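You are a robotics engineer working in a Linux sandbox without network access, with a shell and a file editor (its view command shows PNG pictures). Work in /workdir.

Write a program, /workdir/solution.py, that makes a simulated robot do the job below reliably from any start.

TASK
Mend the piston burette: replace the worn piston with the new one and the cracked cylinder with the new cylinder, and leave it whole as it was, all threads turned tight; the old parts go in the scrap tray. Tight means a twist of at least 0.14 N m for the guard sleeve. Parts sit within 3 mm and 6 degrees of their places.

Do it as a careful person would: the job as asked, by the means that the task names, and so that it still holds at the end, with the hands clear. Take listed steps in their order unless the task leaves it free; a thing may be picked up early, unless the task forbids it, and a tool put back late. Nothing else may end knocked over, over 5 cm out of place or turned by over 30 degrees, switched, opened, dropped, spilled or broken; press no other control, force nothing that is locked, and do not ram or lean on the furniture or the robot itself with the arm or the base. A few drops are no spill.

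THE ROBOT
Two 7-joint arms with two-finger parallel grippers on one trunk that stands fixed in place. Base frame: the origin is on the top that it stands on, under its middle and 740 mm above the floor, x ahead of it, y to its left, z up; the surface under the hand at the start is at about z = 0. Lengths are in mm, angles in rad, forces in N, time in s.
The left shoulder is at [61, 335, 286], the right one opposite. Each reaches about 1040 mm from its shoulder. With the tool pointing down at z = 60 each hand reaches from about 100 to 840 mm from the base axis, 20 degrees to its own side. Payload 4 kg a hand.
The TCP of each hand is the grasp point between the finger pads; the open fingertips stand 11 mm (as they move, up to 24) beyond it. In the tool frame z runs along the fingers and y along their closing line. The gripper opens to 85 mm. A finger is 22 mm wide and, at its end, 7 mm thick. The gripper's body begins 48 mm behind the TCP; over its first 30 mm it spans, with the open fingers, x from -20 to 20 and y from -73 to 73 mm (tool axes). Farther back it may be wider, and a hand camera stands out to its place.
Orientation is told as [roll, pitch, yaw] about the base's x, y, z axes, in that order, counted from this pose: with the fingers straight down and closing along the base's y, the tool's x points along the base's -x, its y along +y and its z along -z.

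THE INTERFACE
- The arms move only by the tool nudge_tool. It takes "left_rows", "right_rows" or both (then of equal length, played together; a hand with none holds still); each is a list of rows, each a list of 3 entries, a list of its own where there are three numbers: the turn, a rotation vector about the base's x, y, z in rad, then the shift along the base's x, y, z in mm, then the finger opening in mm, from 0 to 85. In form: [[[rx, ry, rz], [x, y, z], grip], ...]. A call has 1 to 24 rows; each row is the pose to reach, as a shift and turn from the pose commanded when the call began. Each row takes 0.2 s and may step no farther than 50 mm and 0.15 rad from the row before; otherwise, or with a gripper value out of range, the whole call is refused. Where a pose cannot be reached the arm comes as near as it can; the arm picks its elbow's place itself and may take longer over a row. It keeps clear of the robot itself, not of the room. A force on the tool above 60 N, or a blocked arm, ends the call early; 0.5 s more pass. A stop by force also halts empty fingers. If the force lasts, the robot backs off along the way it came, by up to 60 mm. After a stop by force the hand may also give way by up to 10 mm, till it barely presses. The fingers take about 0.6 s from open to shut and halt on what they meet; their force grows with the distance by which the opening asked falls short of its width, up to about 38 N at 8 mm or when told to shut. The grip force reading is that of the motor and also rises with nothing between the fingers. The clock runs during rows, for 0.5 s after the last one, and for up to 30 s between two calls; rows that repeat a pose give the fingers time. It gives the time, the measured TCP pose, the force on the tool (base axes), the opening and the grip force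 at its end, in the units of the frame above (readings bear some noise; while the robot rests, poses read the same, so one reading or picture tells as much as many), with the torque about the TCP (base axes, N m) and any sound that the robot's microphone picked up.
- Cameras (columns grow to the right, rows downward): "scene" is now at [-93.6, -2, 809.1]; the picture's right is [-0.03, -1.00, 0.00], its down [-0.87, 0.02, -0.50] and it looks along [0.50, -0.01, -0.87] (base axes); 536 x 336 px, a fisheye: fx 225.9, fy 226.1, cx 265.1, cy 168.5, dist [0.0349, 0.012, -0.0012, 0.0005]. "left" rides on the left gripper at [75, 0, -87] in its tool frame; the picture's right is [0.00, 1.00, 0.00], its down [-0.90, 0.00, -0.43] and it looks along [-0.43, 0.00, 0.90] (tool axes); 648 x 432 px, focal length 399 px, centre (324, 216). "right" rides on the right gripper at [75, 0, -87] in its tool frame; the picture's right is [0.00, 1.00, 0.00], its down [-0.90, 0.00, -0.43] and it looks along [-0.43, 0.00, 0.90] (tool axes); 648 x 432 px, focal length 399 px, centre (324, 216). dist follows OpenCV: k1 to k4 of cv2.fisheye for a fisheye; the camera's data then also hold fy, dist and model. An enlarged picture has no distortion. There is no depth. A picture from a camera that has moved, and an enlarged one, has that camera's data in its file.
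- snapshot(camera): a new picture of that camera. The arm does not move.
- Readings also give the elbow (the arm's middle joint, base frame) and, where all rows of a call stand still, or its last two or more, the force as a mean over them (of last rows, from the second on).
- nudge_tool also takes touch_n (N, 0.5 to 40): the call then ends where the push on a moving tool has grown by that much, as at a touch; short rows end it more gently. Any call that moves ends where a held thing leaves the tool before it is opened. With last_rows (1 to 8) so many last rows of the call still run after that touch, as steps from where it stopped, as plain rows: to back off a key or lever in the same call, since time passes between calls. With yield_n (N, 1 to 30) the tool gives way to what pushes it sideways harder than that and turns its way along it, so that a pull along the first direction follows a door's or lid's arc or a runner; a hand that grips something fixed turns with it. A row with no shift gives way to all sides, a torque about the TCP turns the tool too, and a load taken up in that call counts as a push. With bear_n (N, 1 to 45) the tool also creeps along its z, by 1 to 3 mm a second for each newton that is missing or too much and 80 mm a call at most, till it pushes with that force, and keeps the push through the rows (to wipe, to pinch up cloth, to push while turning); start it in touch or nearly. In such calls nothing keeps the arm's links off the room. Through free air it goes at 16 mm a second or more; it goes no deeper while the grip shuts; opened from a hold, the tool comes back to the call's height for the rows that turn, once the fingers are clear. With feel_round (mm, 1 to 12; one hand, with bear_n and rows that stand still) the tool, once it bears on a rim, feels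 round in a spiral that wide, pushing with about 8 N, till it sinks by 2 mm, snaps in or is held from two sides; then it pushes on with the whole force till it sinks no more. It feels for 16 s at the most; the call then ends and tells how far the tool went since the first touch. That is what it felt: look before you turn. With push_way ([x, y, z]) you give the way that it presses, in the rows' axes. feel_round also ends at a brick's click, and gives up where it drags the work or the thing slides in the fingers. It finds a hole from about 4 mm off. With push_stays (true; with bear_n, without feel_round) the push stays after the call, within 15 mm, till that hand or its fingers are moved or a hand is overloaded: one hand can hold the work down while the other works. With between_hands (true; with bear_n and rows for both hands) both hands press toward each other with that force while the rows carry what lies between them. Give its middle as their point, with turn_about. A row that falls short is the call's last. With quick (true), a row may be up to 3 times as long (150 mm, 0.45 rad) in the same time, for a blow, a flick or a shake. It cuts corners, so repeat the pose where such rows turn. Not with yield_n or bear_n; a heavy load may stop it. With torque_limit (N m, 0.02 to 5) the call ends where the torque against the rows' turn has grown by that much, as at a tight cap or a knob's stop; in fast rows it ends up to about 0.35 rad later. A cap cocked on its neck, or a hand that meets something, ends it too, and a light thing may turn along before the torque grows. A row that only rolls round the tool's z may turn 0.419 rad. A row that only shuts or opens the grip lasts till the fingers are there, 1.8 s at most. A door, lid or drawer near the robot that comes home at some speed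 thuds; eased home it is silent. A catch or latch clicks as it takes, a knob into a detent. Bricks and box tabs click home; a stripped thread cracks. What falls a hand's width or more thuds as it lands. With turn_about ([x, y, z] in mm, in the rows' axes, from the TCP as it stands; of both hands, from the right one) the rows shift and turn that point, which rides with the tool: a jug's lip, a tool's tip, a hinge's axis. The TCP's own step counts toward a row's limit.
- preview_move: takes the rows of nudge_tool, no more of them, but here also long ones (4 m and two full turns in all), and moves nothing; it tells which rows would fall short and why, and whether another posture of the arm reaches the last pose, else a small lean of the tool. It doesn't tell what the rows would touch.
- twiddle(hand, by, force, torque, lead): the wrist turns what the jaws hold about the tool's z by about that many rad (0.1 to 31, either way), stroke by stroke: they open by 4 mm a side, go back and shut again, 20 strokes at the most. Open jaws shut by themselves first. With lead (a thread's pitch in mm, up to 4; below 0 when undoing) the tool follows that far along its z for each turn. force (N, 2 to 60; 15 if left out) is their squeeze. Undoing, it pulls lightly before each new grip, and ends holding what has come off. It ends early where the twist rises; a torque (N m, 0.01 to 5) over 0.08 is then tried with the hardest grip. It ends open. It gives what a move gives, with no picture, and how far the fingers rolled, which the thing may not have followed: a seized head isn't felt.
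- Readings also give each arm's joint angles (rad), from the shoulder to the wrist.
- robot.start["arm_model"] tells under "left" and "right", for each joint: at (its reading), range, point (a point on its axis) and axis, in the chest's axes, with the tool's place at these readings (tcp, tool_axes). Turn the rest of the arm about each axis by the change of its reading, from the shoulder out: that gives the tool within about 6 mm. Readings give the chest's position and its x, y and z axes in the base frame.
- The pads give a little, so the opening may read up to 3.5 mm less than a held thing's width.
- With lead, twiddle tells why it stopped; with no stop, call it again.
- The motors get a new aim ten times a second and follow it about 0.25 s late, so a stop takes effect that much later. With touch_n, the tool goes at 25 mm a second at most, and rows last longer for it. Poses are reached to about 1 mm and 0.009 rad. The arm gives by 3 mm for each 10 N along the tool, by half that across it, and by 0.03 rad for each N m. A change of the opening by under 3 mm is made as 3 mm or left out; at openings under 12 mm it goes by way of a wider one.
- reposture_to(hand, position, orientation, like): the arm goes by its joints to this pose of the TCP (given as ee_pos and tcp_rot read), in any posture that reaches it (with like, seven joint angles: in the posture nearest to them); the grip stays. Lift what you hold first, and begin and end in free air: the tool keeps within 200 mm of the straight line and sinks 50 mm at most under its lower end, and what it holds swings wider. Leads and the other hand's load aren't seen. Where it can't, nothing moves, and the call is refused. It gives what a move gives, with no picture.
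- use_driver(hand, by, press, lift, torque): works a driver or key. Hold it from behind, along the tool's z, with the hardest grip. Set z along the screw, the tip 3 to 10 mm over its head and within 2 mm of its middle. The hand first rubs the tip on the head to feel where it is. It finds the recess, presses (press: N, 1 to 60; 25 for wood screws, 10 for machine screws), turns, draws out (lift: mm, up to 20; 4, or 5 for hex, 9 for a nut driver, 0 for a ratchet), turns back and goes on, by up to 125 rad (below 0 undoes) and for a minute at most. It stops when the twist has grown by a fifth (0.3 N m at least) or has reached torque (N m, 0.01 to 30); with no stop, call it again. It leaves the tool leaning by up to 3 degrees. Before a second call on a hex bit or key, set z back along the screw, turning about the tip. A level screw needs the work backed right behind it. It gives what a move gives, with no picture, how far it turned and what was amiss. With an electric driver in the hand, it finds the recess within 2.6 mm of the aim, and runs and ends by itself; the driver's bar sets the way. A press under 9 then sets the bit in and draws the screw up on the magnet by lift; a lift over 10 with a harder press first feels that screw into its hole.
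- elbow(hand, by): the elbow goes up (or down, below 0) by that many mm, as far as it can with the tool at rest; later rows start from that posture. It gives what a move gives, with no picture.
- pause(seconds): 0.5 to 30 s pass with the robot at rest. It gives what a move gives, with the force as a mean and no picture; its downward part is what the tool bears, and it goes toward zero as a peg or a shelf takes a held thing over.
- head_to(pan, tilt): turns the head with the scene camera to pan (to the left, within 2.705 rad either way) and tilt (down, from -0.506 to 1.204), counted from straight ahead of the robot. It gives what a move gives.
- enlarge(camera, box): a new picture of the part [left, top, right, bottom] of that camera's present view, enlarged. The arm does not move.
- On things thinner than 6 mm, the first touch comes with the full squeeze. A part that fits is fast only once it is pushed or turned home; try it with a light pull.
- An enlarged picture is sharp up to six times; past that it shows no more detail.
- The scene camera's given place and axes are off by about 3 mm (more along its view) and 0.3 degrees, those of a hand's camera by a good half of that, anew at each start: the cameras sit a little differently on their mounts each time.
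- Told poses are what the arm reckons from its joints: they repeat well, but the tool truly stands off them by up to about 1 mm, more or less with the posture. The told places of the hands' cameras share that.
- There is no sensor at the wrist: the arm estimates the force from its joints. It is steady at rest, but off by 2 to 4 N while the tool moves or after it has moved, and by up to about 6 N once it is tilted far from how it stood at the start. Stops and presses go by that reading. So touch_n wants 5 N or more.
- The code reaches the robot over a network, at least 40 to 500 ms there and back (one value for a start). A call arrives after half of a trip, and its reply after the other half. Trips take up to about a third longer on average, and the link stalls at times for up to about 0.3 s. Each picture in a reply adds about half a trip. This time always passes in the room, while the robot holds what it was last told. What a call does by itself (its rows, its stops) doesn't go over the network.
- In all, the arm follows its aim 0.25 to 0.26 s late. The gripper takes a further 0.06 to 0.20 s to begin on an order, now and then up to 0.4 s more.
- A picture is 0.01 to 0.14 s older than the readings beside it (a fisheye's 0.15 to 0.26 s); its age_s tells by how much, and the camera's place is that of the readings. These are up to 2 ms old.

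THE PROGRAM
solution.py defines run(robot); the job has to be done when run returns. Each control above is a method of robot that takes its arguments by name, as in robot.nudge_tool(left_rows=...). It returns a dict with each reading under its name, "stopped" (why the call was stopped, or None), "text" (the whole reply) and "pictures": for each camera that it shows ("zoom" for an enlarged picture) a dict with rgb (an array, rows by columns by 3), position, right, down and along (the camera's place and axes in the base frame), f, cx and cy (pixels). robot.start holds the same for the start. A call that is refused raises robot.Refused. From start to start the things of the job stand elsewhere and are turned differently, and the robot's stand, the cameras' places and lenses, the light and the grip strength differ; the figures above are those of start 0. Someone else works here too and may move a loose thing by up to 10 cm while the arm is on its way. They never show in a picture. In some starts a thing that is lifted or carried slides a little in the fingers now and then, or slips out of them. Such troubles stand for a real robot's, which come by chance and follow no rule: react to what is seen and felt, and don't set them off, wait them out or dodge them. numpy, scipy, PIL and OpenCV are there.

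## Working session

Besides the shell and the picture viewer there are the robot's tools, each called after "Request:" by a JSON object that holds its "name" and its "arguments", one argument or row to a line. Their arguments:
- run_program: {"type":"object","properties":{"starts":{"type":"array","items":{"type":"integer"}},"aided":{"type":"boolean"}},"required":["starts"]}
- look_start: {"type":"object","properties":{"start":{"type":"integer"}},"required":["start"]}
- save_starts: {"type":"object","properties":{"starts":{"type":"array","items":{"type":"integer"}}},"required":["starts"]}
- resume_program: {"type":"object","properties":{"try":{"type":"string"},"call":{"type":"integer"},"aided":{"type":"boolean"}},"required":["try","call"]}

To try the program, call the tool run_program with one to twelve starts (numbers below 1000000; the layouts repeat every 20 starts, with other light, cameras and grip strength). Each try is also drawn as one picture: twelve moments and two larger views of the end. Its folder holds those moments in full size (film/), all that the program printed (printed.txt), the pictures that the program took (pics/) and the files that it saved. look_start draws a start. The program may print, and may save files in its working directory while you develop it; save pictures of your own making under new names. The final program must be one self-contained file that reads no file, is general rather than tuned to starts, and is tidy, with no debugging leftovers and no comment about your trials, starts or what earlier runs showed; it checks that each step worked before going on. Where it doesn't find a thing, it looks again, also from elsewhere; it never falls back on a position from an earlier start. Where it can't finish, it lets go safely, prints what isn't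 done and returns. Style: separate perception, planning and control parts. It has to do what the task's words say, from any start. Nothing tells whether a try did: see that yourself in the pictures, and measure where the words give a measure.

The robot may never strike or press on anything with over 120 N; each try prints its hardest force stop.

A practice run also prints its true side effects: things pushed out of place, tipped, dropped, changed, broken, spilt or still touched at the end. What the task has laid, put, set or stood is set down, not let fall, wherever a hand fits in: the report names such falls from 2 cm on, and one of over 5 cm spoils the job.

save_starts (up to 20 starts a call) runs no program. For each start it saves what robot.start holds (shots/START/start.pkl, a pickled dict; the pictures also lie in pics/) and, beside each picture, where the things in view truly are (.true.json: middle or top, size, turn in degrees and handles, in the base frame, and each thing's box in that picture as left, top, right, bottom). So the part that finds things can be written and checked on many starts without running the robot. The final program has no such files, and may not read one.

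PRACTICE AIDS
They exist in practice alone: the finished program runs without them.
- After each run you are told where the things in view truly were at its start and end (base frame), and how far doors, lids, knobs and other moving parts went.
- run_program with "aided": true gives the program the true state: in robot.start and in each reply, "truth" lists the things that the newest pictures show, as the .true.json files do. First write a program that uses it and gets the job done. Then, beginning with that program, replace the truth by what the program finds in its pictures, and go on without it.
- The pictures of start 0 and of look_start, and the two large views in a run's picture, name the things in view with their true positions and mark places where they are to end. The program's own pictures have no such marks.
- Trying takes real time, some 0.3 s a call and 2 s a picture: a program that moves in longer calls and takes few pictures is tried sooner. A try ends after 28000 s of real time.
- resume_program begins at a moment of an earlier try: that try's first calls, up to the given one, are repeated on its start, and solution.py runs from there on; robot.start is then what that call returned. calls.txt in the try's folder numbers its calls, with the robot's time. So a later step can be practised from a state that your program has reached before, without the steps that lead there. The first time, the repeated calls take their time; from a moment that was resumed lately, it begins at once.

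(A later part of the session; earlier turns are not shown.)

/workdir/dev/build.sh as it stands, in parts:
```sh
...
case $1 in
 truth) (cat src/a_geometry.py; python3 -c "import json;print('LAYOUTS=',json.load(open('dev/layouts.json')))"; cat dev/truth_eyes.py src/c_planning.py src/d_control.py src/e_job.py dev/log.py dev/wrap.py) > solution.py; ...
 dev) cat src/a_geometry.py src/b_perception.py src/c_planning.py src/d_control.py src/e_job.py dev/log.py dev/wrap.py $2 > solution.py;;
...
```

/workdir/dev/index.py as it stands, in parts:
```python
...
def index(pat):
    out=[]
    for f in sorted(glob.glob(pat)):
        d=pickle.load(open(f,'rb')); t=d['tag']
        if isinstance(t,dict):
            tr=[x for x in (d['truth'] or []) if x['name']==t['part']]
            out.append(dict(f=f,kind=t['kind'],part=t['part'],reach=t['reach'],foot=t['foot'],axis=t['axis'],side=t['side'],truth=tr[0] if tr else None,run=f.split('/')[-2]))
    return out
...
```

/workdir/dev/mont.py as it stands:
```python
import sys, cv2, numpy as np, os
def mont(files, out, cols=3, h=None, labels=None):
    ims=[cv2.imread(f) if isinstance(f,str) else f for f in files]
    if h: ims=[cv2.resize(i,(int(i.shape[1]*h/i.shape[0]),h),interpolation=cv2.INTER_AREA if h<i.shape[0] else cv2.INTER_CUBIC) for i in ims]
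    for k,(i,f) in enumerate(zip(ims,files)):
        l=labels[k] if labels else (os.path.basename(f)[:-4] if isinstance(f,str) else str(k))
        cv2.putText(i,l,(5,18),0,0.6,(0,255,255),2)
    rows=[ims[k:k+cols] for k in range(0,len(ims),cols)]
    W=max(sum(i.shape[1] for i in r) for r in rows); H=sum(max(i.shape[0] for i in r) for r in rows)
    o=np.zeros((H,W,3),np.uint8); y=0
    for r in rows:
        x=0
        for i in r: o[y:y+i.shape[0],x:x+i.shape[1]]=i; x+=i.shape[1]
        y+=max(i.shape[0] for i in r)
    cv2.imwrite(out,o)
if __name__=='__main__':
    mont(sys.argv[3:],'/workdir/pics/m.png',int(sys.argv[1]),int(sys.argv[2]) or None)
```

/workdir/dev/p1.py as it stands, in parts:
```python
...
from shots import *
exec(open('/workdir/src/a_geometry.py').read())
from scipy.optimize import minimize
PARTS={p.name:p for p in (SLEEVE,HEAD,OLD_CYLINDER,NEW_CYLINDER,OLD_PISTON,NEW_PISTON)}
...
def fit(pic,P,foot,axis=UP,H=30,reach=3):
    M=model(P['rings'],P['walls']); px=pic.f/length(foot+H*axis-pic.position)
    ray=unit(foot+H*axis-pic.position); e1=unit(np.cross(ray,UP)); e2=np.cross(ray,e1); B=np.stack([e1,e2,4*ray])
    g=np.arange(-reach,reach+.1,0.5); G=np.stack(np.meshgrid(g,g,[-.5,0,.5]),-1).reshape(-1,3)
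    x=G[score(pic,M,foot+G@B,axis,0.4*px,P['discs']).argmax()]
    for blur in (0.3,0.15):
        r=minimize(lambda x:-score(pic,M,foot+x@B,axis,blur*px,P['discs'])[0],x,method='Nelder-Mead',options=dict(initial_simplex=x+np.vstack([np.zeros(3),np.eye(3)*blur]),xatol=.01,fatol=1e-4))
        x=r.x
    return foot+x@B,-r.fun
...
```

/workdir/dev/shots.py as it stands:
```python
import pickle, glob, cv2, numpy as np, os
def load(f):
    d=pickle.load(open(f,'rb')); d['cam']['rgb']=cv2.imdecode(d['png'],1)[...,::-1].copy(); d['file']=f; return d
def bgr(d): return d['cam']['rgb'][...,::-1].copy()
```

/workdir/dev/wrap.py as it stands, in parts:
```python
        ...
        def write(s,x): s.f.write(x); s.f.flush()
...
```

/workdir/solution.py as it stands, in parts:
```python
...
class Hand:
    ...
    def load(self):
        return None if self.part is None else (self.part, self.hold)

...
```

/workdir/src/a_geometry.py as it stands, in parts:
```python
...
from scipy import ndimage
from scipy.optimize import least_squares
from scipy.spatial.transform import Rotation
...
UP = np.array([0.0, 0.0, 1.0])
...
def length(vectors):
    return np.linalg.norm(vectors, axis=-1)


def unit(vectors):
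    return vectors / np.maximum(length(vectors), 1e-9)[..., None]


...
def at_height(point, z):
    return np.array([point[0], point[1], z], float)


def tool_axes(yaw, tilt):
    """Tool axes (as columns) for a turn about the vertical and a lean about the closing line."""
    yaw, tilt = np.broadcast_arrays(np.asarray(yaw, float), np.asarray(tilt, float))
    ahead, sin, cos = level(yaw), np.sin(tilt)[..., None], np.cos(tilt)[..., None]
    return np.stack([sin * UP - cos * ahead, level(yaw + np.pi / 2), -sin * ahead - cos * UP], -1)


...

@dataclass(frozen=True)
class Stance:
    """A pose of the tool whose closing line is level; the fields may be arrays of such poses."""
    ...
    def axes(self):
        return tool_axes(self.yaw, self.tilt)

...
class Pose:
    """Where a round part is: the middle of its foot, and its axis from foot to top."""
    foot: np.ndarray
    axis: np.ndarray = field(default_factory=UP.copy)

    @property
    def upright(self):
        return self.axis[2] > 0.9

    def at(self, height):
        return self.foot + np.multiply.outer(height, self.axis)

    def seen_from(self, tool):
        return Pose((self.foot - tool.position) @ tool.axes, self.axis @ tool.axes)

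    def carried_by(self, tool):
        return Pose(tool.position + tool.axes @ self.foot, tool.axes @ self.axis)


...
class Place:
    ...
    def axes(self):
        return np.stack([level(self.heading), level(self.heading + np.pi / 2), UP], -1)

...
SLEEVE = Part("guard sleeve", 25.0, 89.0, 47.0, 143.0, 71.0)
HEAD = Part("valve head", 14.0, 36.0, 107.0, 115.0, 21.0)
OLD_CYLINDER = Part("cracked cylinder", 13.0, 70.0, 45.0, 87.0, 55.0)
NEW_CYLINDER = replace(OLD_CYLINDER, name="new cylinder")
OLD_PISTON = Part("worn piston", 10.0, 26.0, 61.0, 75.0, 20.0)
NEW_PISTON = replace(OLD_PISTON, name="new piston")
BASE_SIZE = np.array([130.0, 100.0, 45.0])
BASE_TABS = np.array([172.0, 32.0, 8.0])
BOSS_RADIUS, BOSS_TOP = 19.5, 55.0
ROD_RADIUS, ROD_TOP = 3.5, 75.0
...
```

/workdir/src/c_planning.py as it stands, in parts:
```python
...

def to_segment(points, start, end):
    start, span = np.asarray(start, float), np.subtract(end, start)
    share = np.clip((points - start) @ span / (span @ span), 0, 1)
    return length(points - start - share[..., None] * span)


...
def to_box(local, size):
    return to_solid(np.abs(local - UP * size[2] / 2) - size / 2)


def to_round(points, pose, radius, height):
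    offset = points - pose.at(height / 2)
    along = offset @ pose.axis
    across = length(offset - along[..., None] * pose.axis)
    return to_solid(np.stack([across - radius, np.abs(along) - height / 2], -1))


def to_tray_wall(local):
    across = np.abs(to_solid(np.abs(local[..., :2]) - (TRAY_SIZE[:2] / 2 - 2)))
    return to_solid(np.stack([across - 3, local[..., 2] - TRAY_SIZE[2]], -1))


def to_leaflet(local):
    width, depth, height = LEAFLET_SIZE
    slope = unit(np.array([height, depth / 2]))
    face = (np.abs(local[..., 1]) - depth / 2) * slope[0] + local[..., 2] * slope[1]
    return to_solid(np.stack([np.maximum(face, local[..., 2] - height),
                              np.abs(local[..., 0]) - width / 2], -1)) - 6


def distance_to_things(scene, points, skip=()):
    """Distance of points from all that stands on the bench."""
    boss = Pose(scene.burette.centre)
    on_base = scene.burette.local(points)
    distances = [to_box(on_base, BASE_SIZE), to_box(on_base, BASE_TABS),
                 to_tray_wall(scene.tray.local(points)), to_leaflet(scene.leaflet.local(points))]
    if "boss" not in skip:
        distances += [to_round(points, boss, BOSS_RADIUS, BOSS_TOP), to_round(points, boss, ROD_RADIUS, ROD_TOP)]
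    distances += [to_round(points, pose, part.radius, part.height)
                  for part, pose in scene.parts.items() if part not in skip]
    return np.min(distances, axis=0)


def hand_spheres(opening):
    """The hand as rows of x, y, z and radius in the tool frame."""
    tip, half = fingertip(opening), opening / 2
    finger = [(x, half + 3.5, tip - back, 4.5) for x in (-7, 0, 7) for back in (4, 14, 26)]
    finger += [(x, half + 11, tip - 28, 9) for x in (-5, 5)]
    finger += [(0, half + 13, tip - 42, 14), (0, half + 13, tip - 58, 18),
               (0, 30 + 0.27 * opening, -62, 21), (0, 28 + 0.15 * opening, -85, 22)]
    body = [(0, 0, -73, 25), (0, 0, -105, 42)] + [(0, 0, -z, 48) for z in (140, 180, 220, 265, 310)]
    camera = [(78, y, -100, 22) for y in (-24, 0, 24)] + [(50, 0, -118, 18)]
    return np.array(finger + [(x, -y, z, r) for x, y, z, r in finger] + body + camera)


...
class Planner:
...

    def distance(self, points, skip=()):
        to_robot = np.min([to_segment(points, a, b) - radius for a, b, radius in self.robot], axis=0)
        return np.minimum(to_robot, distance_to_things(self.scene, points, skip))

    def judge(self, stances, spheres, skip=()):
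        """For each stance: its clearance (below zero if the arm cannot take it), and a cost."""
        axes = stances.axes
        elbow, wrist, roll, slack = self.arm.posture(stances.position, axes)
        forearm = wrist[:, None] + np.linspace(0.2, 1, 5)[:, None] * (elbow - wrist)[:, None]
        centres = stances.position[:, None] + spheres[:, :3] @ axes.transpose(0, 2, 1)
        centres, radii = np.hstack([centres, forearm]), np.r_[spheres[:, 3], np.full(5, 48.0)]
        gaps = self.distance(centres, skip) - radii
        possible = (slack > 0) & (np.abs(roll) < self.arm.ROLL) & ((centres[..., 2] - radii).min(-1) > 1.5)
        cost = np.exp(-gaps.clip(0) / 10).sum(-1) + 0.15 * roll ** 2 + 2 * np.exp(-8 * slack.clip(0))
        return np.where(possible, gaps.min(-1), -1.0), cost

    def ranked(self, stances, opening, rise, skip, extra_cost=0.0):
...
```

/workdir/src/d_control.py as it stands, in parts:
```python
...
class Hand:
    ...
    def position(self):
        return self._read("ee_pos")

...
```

View /workdir/pics/m.png

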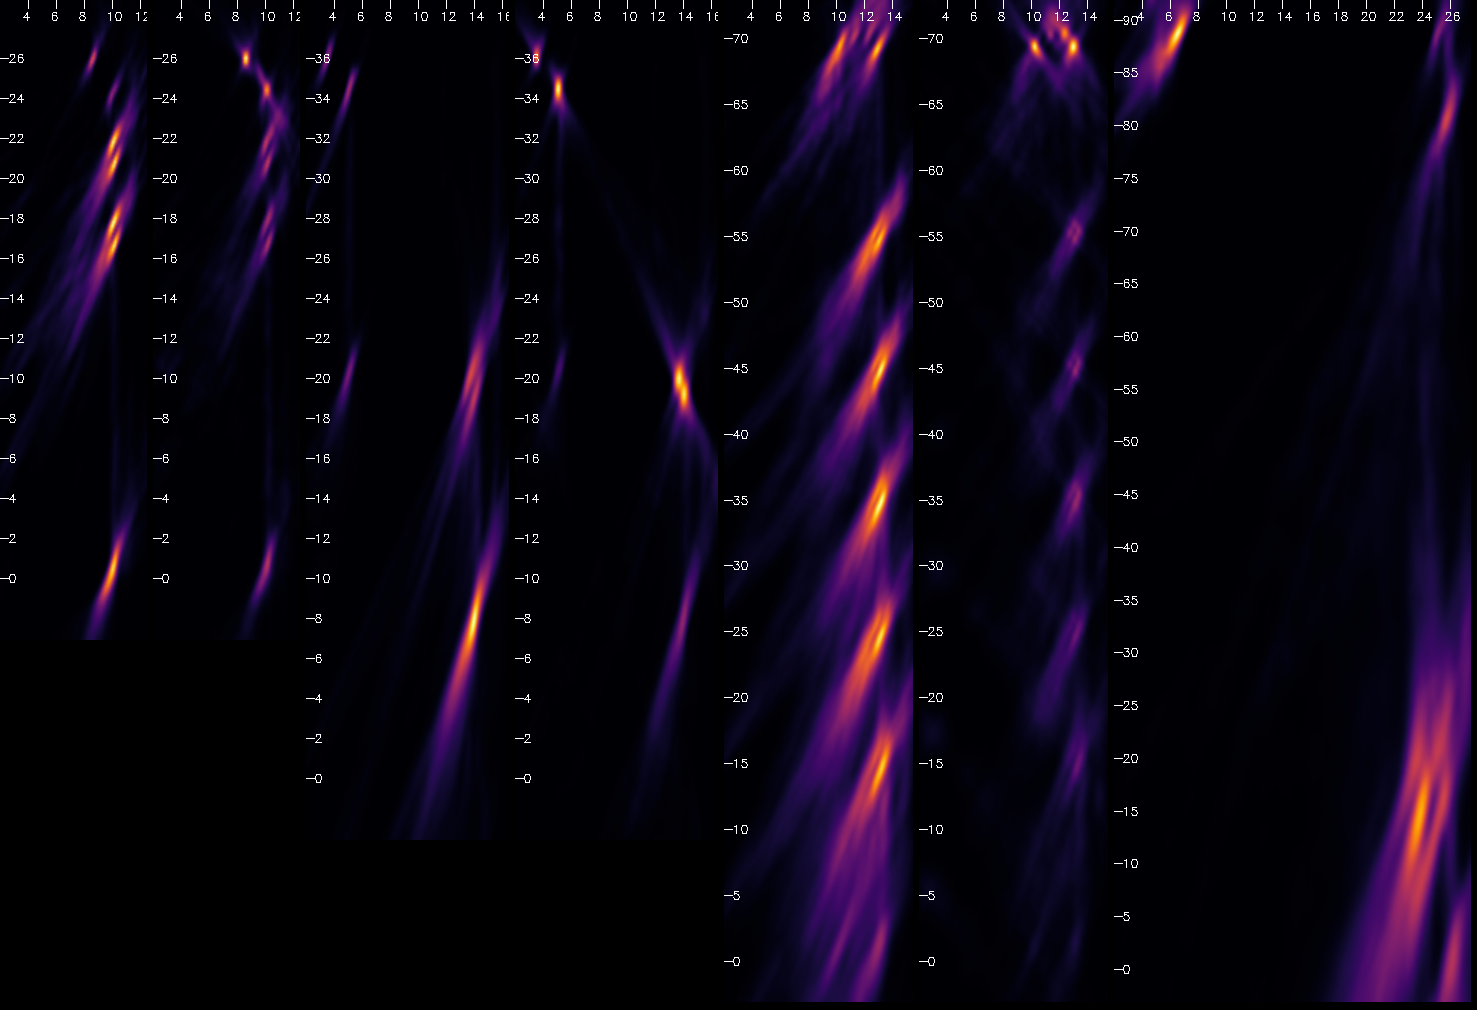

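```bash
cd /workdir; sed -n 1,60p runs/022_start20/calls.txt | cut -c1-200 | head -12; python3 - <<'E'
import pickle
s=pickle.load(open('/workdir/shots/0/start.pkl','rb'))
for k,p in s['pictures'].items(): print(k,{a:b for a,b in p.items() if a!='rgb'})
print(s.keys()); print(s['arm_model']['left'])
E
cat runs/019_start20/solution.py | tail -30
```

```text
1 4.6 s nudge_tool
2 9.2 s nudge_tool
3 13.8 s nudge_tool
4 18.2 s nudge_tool
5 19.6 s head_to
6 19.7 s enlarge
7 19.9 s preview_move
8 25.3 s nudge_tool
9 25.3 s enlarge
10 25.5 s preview_move
11 29.7 s nudge_tool
12 29.8 s enlarge
scene {'position': array([-93.6,  -2. , 809.1]), 'right': array([-0.0285, -0.9996,  0.    ]), 'down': array([-0.867 ,  0.0248, -0.4976]), 'along': array([ 0.4974, -0.0142, -0.8674]), 'f': 225.9, 'cx': 265.1, 'cy': 168.5, 'fy': 226.1, 'dist': array([ 0.0349,  0.012 , -0.0012,  0.0005]), 'model': 'fisheye', 'age_s': 0.181}
right {'position': array([ 407.8, -251.5,  403.2]), 'right': array([1.e-04, 1.e+00, 5.e-04]), 'down': array([ 9.024e-01, -3.000e-04,  4.309e-01]), 'along': array([ 4.309e-01,  4.000e-04, -9.024e-01]), 'f': 398.7, 'cx': 324.0, 'cy': 216.0, 'age_s': 0.046}
left {'position': array([376.2,  91.1, 384.6]), 'right': array([ 7.e-04,  1.e+00, -2.e-04]), 'down': array([ 9.020e-01, -5.000e-04,  4.319e-01]), 'along': array([ 4.319e-01, -5.000e-04, -9.020e-01]), 'f': 398.7, 'cx': 324.0, 'cy': 216.0, 'age_s': 0.037}
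dict_keys(['stopped', 'text', 'clock', 'left_ee_pos', 'left_tcp_rot', 'left_force', 'left_moment', 'left_gripper_width', 'left_grip_force', 'left_joint angles', 'left_elbow', 'right_ee_pos', 'right_tcp_rot', 'right_force', 'right_moment', 'right_gripper_width', 'right_grip_force', 'right_joint angles', 'right_elbow', 'chest position', 'chest axes', 'head pan, tilt', 'pictures', 'arm_model'])
{'at': [0.20665, 0.41975, -0.52028, 1.41773, 0.20909, 1.35787, 2.4096], 'range': [[-3.05433, 3.05433], [-2.19911, 2.19911], [-3.05433, 3.05433], [0.03491, 2.53073], [-3.05433, 3.05433], [-2.04204, 2.04204], [-3.05433, 3.05433]], 'point': [[60.0, 330.0, -128.3], [61.1, 335.3, 0.0], [146.3, 323.9, 192.2], [226.3, 301.5, 385.6], [373.7, 160.3, 343.0], [450.5, 90.9, 320.8], [450.6, 90.6, 153.3]], 'axis': [[0.0, 0.0, -1.0], [0.2052, 0.9787, 0.0], [0.3989, -0.0836, 0.9132], [0.6224, 0.756, -0.2026], [0.7264, -0.6543, -0.2102], [0.6693, 0.743, 0.0004], [0.0012, -0.0005, -1.0]], 'slides': [False, False, False, False, False, False, False], 'tcp': [450.8, 90.6, 11.3], 'tool_axes': [[-1.0, 0.0014, -0.0012], [0.0014, 1.0, -0.0005], [0.0012, -0.0005, -1.0]]}
                s.last=r
                side=kw.get('hand') or ('left' if 'left_rows' in kw else 'right')
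                extra=[l[:170] for l in r['text'].split('\n') if not l.startswith(('left_','right_','chest','head pan','clock','left joints','right joints'))]
                opts={k:v for k,v in kw.items() if not k.endswith('rows') and k!='hand'}
                n=len(kw.get(side+'_rows',[]))
                if s.verbose: print(f"  #{s.n} {name[:5]} {side[0]}{n} {opts or ''} t{r['clock']} {r[side+'_ee_pos']} {r[side+'_tcp_rot']} F{r[side+'_force']} Mz{r[side+'_moment'][2]} w{r[side+'_gripper_width']} g{r[side+'_grip_force']} j7 {r[side+'_joint angles'][6]} el{[round(v) for v in r[side+'_elbow']]}", *extra)
            return r
        return call
def run(robot):
    robot=_Spy(robot,False)
    L,R=arms(robot)
    for A,sg in((L,1),(R,-1)):
        lk=Linkage(robot.start['arm_model'][A.side],np.array(robot.start['chest position']))
        def rep():
            e,w,roll,sl=lk.posture(A.p,A.R); pass
        A.show=lambda tag='':None
        rep()
        roll=lk.roll_sign*A.r[A.side+'_joint angles'][6]
        A.goto([A.p[0],A.p[1],450])
        A.goto([420,sg*330,470],down(1.7*np.sign(roll)))
        rep()
        A.call('elbow',hand=A.side,by=200); rep()
    robot.head_to(pan=0.0,tilt=1.15)
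    s=robot.snapshot(camera='scene')
    robot.enlarge(camera='scene',box=[125,20,405,300])
    for v in (60,135,210):
        for u in (130,205,280):
            robot.enlarge(camera='scene',box=[u-10,v-5,u+85,v+90])
    robot.snapshot(camera='left'); robot.snapshot(camera='right')
    print(robot.truth.get('new piston',{}).get('centre'))
```

```bash
cd /workdir; python3 - <<'E'
import re
a=open('src/a_geometry.py').read(); c=open('src/c_planning.py').read()
i=c.index('def to_segment'); j=c.index('def distance_to_things'); k=c.index('def hand_spheres')
funcs=c[i:j]
c=c[:i]+c[k:]
c=c.replace('distance_to_things(self.scene, points, skip)','self.scene.distance(points, skip)')
a=a.replace('@dataclass\nclass Scene:', funcs+'@dataclass\nclass Scene:')
a=a.rstrip('\n')+'''

    def distance(self, points, skip=()):
        """Distance of points from all that stands on the bench."""
        boss, on_base = Pose(self.burette.centre), self.burette.local(points)
        distances = [to_box(on_base, BASE_SIZE), to_box(on_base, BASE_TABS),
                     to_tray_wall(self.tray.local(points)), to_leaflet(self.leaflet.local(points))]
        if "boss" not in skip:
            distances += [to_round(points, boss, BOSS_RADIUS, BOSS_TOP),
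                          to_round(points, boss, ROD_RADIUS, ROD_TOP)]
        distances += [to_round(points, pose, part.radius, part.height)
                      for part, pose in self.parts.items() if part not in skip]
        return np.min(distances, axis=0)


'''
a=a.replace('from scipy.optimize import least_squares','from scipy.optimize import minimize')
a=a.replace('''    def at(self, height):
        return self.foot + np.multiply.outer(height, self.axis)
''','''    def at(self, height):
        return self.foot + np.multiply.outer(height, self.axis)

    def __getitem__(self, index):
        return Pose(self.foot[index], self.axis[index])
''')
a=a.replace('''    """Where a round part is: the middle of its foot, and its axis from foot to top."""''','''    """Where a round part is: the middle of its foot, and its axis from foot to top.
    Both fields may be arrays of such poses."""''')
a=a.replace('''def tool_axes(yaw, tilt):''','''def grid(*ranges):
    """All combinations of the given values, one in each row."""
    return np.stack(np.meshgrid(*ranges, indexing="ij"), -1).reshape(-1, len(ranges)).astype(float)


def around(reach, step):
    """Values from -reach to reach, zero among them."""
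    return step * np.arange(-(reach // step), reach // step + 1)


def tool_axes(yaw, tilt):''')
open('src/a_geometry.py','w').write(a); open('src/c_planning.py','w').write(c)
E
cat > src/b_perception.py <<'E'
# ======================================================================================
# Perception
# ======================================================================================

FAINTEST_EDGE = 0.02


class Picture:
    """A picture without distortion, and the edges in it."""

    def __init__(self, data, offset=0.0):
        self.shades = np.log(data["rgb"].astype(np.float32) + 25)
        self.position = np.array(data["position"]) + offset
        self.axes = np.stack([data["right"], data["down"], data["along"]], -1)
        self.focal, self.middle = data["f"], np.array([data["cx"], data["cy"]])
        self._edges = {}

    def pixels(self, points):
        local = (points - self.position) @ self.axes
        return local[..., :2] / np.maximum(local[..., 2:], 1.0) * self.focal + self.middle

    def shows(self, points):
        pixels = self.pixels(points)
        return ((pixels > 0) & (pixels < self.shades.shape[1::-1])).all(-1)

    def point(self, pixel, z):
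        """The point at that height which shows in a pixel."""
        ray = self.axes @ np.append((pixel - self.middle) / self.focal, 1.0)
        return self.position + ray * (z - self.position[2]) / ray[2]

    def scale(self, point):
        """Pixels to the mm at a point."""
        return self.focal / length(point - self.position)

    def edges(self, blur):
        """The direction across each edge as a doubled angle, of about unit length where it is clear."""
        blur = max(1.0, round(2 * blur) / 2)
        if blur not in self._edges:
            smooth = cv2.GaussianBlur(self.shades, (0, 0), blur)
            across, down = (cv2.Sobel(smooth, cv2.CV_32F, *order, scale=0.18 * blur) for order in ((1, 0), (0, 1)))
            doubled = np.dstack([(across ** 2 - down ** 2).sum(-1), (2 * across * down).sum(-1)])
            strength = length(doubled)
            floor = FAINTEST_EDGE ** 2 + 2 * np.median(strength)
            weight = (strength + floor) ** -0.85 * 0.3 ** -0.3
            self._edges[blur] = (doubled * weight[..., None]).astype(np.float32)
        return self._edges[blur]

    def agreement(self, points, tangents, blur):
        """For bits of lines in space: near 1 where an edge runs along them, about 0 elsewhere."""
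        pixels = self.pixels(points)
        across, down = np.moveaxis(unit(self.pixels(points + tangents) - pixels), -1, 0)
        found = cv2.remap(self.edges(blur), pixels.astype(np.float32), None, cv2.INTER_LINEAR)
        return found[..., 0] * (down ** 2 - across ** 2) - found[..., 1] * 2 * across * down


def climb(score, count, step):
    """The numbers near zero at which a score has its peak."""
    simplex = np.vstack([np.zeros(count), step * np.eye(count)])
    options = {"initial_simplex": simplex, "xatol": step / 20, "fatol": 1.0}
    return minimize(lambda numbers: -score(numbers), simplex[0], method="Nelder-Mead", options=options).x


class Outline:
    """The edges of a round part.

    A ring is a radius, a height, and the side from which all of it shows (1 from the top, -1 from
    the foot, 0 from neither). A wall is a radius and two heights. A disc hides what is behind it.
    """

    def __init__(self, rings, walls, discs=()):
        turns = (np.arange(28) + 0.5) * np.pi / 14
        bits = [(radius, height, turn, side, 0) for radius, height, side in rings for turn in turns]
        bits += [(radius, height, 0, 0, flank) for radius, low, high in walls for flank in (-1, 1)
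                 for height in np.arange(low + 1.5, high, 3.0)]
        self.bits, self.discs = np.array(bits).T, discs
        self.rim = np.array(rings)[:, :2]

    def foot_clearance(self, axis):
        """Height of the foot above the ground that the part rests on."""
        return np.max(self.rim[:, 0] * length(axis[:2]) - self.rim[:, 1] * axis[2])

    def trace(self, poses, eye):
        """Points and tangents of the edges for each pose, and which of them the eye can see."""
        radius, height, turn, side, flank = self.bits
        foot, axis = np.broadcast_arrays(np.atleast_2d(poses.foot), poses.axis)
        above = ((eye - foot) * axis).sum(-1, keepdims=True)
        toward = eye - foot - above * axis
        away = length(toward)[:, None]
        frame = np.stack([toward / away, np.cross(axis, toward / away), axis], 1)
        turn = turn + flank * np.arccos(np.minimum(radius / away, 1))
        cos, sin, height = np.cos(turn), np.sin(turn), np.broadcast_to(height, turn.shape)
        points = foot[:, None] + np.stack([radius * cos, radius * sin, height], -1) @ frame
        tangents = np.where(flank[:, None] != 0, UP, np.stack([-sin, cos, 0 * cos], -1)) @ frame
        seen = (away * cos > radius - 0.01) | (side * (above - height) > 0)
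        for disc_radius, disc_height in self.discs:
            share = (disc_height - height) / (above - height)
            passing = np.hypot(radius * cos + share * (away - radius * cos), radius * sin * (1 - share))
            seen &= (share <= 0) | (share > 1) | (passing > disc_radius - 0.3)
        return points, tangents, seen

    def scores(self, picture, poses, blur):
        """How well the picture bears out each of these poses."""
        points, tangents, seen = self.trace(poses, picture.position)
        return (picture.agreement(points, tangents, blur) * seen).sum(-1) / np.maximum(seen.sum(-1), 1)


PISTON_OUTLINE = Outline(
    rings=[(10, 0.4, -1), (10.05, 16.5, 0), (10.05, 17.7, 0), (10.05, 20.6, 0), (10.05, 21.7, 0),
           (10, 24.5, 1), (8.55, 26, 1)],
    walls=[(10, 0, 24.5)])
CYLINDER_OUTLINE = Outline(
    rings=[(13, 0.7, -1), (10.2, 0.7, -1), (13, 69.3, 1), (10.2, 69.3, 1)] + [(13.1, h, 0) for h in range(15, 56, 10)],
    walls=[(13, 0, 70)])
OUTLINES = {
    OLD_PISTON: PISTON_OUTLINE, NEW_PISTON: PISTON_OUTLINE,
    OLD_CYLINDER: CYLINDER_OUTLINE, NEW_CYLINDER: CYLINDER_OUTLINE,
    HEAD: Outline(
        rings=[(10, 0.5, -1), (14, 8.2, -1), (13.8, 19.7, 1), (5, 20.2, 0), (5, 34.5, 1), (3.5, 36, 1)],
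        walls=[(10, 0, 8), (14, 8, 20), (5, 20, 35)], discs=[(14, 8.2), (13.8, 19.7)]),
    SLEEVE: Outline(
        rings=[(25.8, 0.5, -1), (25.3, 14, 0), (24, 14.5, 0), (25.6, 80.5, 0), (25.1, 89, 1), (6.5, 89, 1)],
        walls=[(25.8, 0, 14), (23.7, 14, 80), (25.8, 80, 89)], discs=[(25.6, 80.5)]),
}


def varied(part, pose, change):
    """Poses that differ by a shift of the part's middle and a change of its axis, six numbers in all."""
    axis = unit(pose.axis + change[..., 3:])
    return Pose(pose.at(part.height / 2) + change[..., :3] - part.height / 2 * axis, axis)


def likeliest(picture, part, poses, count):
    """Those of many poses that the picture bears out best, no two of them alike."""
    middles = poses.at(part.height / 2)
    blur = 0.7 * picture.scale(middles.mean(0))
    batches = np.array_split(np.arange(len(middles)), len(middles) // 1000 + 1)
    scores = np.concatenate([OUTLINES[part].scores(picture, poses[batch], blur) for batch in batches])
    for _ in range(count):
        best = scores.argmax()
        yield poses[best]
        scores[(length(middles - middles[best]) < 3.5) & (poses.axis @ poses.axis[best] > 0.9)] = -1


def sharpen(picture, part, pose, turns=()):
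    """Fits a pose closely, its axis free to go the given ways; returns it after its score."""
    ray = unit(pose.at(part.height / 2) - picture.position)
    sideways = unit(np.cross(ray, picture.axes[:, 1]))
    ways = [np.r_[shift, 0, 0, 0] for shift in (sideways, np.cross(ray, sideways), 3 * ray)]
    ways = np.array(ways + [np.r_[0, 0, 0, 3 * turn / part.height] for turn in turns])
    scale, change = picture.scale(pose.at(part.height)), np.zeros(6)

    def score(change, blur):
        fit = OUTLINES[part].scores(picture, varied(part, pose, change), blur * scale)[0]
        return fit - (change[:3] @ ray / 80) ** 2

    for blur, step in ((0.6, 0.8), (0.3, 0.3), (0.15, 0.2)):
        change = change + climb(lambda numbers: score(change + numbers @ ways, blur), len(ways), step) @ ways
    return score(change, 0.15), varied(part, pose, change)
E
cat > dev/q.py <<'E'
import sys; sys.path.insert(0,'/workdir/dev')
from shots import *
exec(open('/workdir/src/a_geometry.py').read()); exec(open('/workdir/src/b_perception.py').read())
PARTS={p.name:p for p in (SLEEVE,HEAD,OLD_CYLINDER,NEW_CYLINDER,OLD_PISTON,NEW_PISTON)}
I=pickle.load(open('/workdir/dev/index.pkl','rb'))
def tfoot(i): return at_height(i['truth']['centre'],i['truth']['foot_top_z'][0])
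def draw(d,pic,part,pose,im=None,col=(0,255,0)):
    im=bgr(d) if im is None else im
    p,_,vis=OUTLINES[part].trace(pose,pic.position)
    for p in pic.pixels(p)[0][vis[0]]: cv2.circle(im,tuple((p*16).round().astype(int)),12,col,-1,cv2.LINE_AA,4)
    return im
def tool(d,side):
    class T: pass
    t=T(); t.position=np.array(d['read'][side+'_ee_pos']); t.axes=Rotation.from_euler('xyz',d['read'][side+'_tcp_rot']).as_matrix()@tool_axes(0.,0.); return t
E
cat > dev/q1.py <<'E'
from q import *
import time
from multiprocessing import Pool
cv2.setNumThreads(1)
def one(i):
    d=load(i['f']); pic=Picture(d['cam']); part=PARTS[i['part']]; t=time.time()
    rng=np.random.default_rng(1); g=tfoot(i)+np.r_[rng.uniform(-3,3,2),0]
    G=grid(around(12,2),around(12,2),[0])+g
    R=[sharpen(pic,part,p) for p in likeliest(pic,part,Pose(G,G*0+UP),3)]
    R.sort(key=lambda r:-r[0]); s,p=R[0]
    other=[r[0] for r in R if length(r[1].foot-p.foot)>2]
    T=tool(d,i['side'])
    return dict(i,score=s,second=max(other+[0]),err=p.foot-tfoot(i),axes=T.axes,cam=pic.position,t=time.time()-t,fit=p.foot,tcp=T.position)
if __name__=='__main__':
    C=[i for i in I if i['reach']<50]
    with Pool(2) as P: R=P.map(one,C,10)
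    pickle.dump(R,open('/tmp/q1.pkl','wb'))
E
cd dev; time OMP_NUM_THREADS=1 python3 q1.py; cat > q1b.py <<'E'
from q import *
R=pickle.load(open('/tmp/q1.pkl','rb')); print('t',np.mean([r['t'] for r in R]))
R=[r for r in R if r['truth']['tilt']==0]
keys=sorted({(r['run'],r['side']) for r in R})
D={k:np.median([r['err']@r['axes'] for r in R if (r['run'],r['side'])==k],axis=0) for k in keys}
print(np.round(np.array(list(D.values())).std(0),2),np.round(np.array(list(D.values())).mean(0),2))
for r in R: r['res']=r['err']@r['axes']-D[r['run'],r['side']]
for part in PARTS:
    for kind in ('view','sight','grip'):
        C=[r for r in R if r['part']==part and r['kind']==kind]
        if not C: continue
        E=np.array([r['res'] for r in C]); S=np.array([r['score'] for r in C]); S2=np.array([r['second'] for r in C])
        print(f'{part:17}{kind:6}{len(C):4} mean',np.median(E,0).round(2),'sd',E.std(0).round(2),'max',np.abs(E).max(0).round(1),'score',np.percentile(S,[0,10,50]).round(2),'second',S2.max().round(2),'gap',(S-S2).min().round(2))
for r in R:
    if length(r['res'])>3: print(r['f'][14:],r['part'],r['kind'],r['res'].round(1),round(r['score'],2))
E
python3 q1b.py
```

```text
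t 0.21605604031571635
[1.45 0.89 2.06] [-0.71 -0.13  0.51]
guard sleeve     view    81 mean [-0.04  0.    0.26] sd [0.98 0.91 0.62] max [3.  2.8 2. ] score [0.77 0.81 0.85] second 0.59 gap 0.27
guard sleeve     sight   87 mean [ 0.02 -0.03  0.03] sd [0.67 0.57 0.55] max [2.6 2.2 1.6] score [0.15 0.79 0.84] second 0.52 gap 0.01
guard sleeve     grip    57 mean [-0.1  -0.08 -0.34] sd [0.8  0.63 0.38] max [2.2 1.7 1.1] score [0.67 0.7  0.77] second 0.49 gap 0.25
valve head       sight   89 mean [ 0.61  0.   -0.84] sd [0.78 0.81 0.66] max [4.5 6.6 2.1] score [0.06 0.65 0.74] second 0.28 gap 0.02
valve head       grip    84 mean [-0.52  0.01  0.5 ] sd [0.49 0.43 0.33] max [1.5 1.4 1.2] score [0.72 0.76 0.81] second 0.29 gap 0.51
cracked cylinder sight   40 mean [ 0.55 -0.01  0.56] sd [0.97 0.46 1.4 ] max [2.  1.7 2.4] score [0.66 0.74 0.81] second 0.82 gap 0.01
cracked cylinder grip    17 mean [-0.05 -0.   -0.22] sd [1.02 0.31 0.78] max [2.4 0.8 1.8] score [0.61 0.62 0.71] second 0.68 gap 0.01
new cylinder     sight   38 mean [ 0.65 -0.01 -0.84] sd [1.16 0.45 1.96] max [5.  1.2 7.5] score [0.27 0.46 0.65] second 0.51 gap 0.03
new cylinder     grip    35 mean [ 0.66 -0.09 -0.41] sd [0.91 0.47 1.15] max [3.2 1.2 5.2] score [0.32 0.45 0.59] second 0.59 gap 0.02
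worn piston      sight   58 mean [ 0.05  0.15 -0.12] sd [2.62 0.96 1.02] max [16.5  6.4  5.5] score [0.12 0.45 0.89] second 0.65 gap 0.0
worn piston      grip    52 mean [-0.93  0.02  0.71] sd [0.57 0.35 0.48] max [2.4 1.1 2.2] score [0.63 0.71 0.76] second 0.75 gap 0.14
new piston       sight   64 mean [ 0.33  0.   -0.28] sd [0.48 0.57 0.37] max [2.  2.5 1.2] score [0.66 0.71 0.79] second 0.52 gap 0.25
new piston       grip    67 mean [-0.7  -0.06  0.56] sd [2.72 1.17 2.37] max [14.9  3.1  6.7] score [0.19 0.31 0.76] second 0.48 gap 0.01
022_start20/shot0126.pkl worn piston sight [11.3  6.4 -2.6] 0.14
022_start20/shot0174.pkl new cylinder grip [-3.2 -0.   5.2] 0.44
023_start21/shot0148.pkl new piston grip [ 3.8  3.1 -4.9] 0.34
023_start21/shot0151.pkl new piston grip [ 4.9 -1.4 -5.1] 0.32
023_start21/shot0155.pkl new piston grip [ 4.8 -1.3 -6.2] 0.34
023_start21/shot0161.pkl new piston grip [ 4.1 -1.7 -5.4] 0.33
023_start21/shot0169.pkl new piston grip [ 4.9 -1.6 -6.4] 0.36
023_start22/shot0116.pkl worn piston grip [-2.4 -0.2  1.8] 0.67
023_start22/shot0148.pkl new cylinder sight [2.2 0.  6.5] 0.43
023_start23/shot0138.pkl new piston grip [ 2.8 -2.3 -3.4] 0.28
023_start24/shot0093.pkl valve head sight [ 2.2 -0.6 -2.1] 0.69
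023_start25/shot0641.pkl new piston grip [ 4.1 -2.  -5.9] 0.21
023_start25/shot0644.pkl new piston grip [ 3.8  1.7 -4.8] 0.19
023_start26/shot0153.pkl new piston grip [-1.8 -2.5  0.8] 0.67
023_start26/shot0156.pkl new piston grip [-2.  -2.1  1.6] 0.67
023_start27/shot0134.pkl new piston grip [ 1.1 -2.9  0.8] 0.3
023_start28/shot0132.pkl new piston grip [ 4.8 -2.  -6.7] 0.31
023_start28/shot0146.pkl new cylinder sight [ 0.9 -0.3  7.5] 0.39
024_start24/shot0109.pkl cracked cylinder sight [-2.  -1.7  2.1] 0.78
024_start29/shot0010.pkl guard sleeve view [-2.3  2.1  1.5] 0.87
024_start30/shot0130.pkl new piston grip [ 2.6 -2.5 -2. ] 0.33
024_start31/shot0189.pkl valve head sight [-4.5 -6.6  1.3] 0.06
024_start35/shot0137.pkl new piston grip [-14.9   0.6   1.3] 0.27
024_start35/shot0151.pkl new piston grip [ 2.   3.1 -2. ] 0.34
024_start35/shot0154.pkl new piston grip [ 5.3 -1.8 -6.5] 0.33
024_start35/shot0165.pkl new cylinder sight [-5.  -0.7  2.9] 0.27
024_start36/shot0123.pkl worn piston sight [-2.1  1.1  3.7] 0.37
024_start37/shot0123.pkl worn piston sight [16.5  3.  -5.5] 0.12
024_start38/shot0138.pkl new piston grip [ 4.2  2.5 -5.1] 0.34
real	1m38.496s
user	3m10.011s
sys	0m3.589s
```

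```bash
cd /workdir/dev; cat > q1c.py <<'E'
from q import *
from mont import mont
R=pickle.load(open('/tmp/q1.pkl','rb'))
fs=[];labs=[]
for k in sys.argv[1:]:
    r=[r for r in R if k in r['f']][0]; d=load(r['f']); pic=Picture(d['cam']); part=PARTS[r['part']]
    im=draw(d,pic,part,Pose(r['fit'])); im=draw(d,pic,part,Pose(tfoot(r)),im,(0,0,255))
    fs.append(im[:,124:524]); labs.append(k)
mont(fs,'/workdir/pics/m.png',5,400,labs)
E
python3 q1c.py 20/shot0126 20/shot0174 21/shot0148 22/shot0148 023_start25/shot0641 26/shot0153 28/shot0146 31/shot0189 35/shot0137 35/shot0165 36/shot0123 37/shot0123 38/shot0138 024_start24/shot0109 29/shot0010
```

```text
(no output)
```

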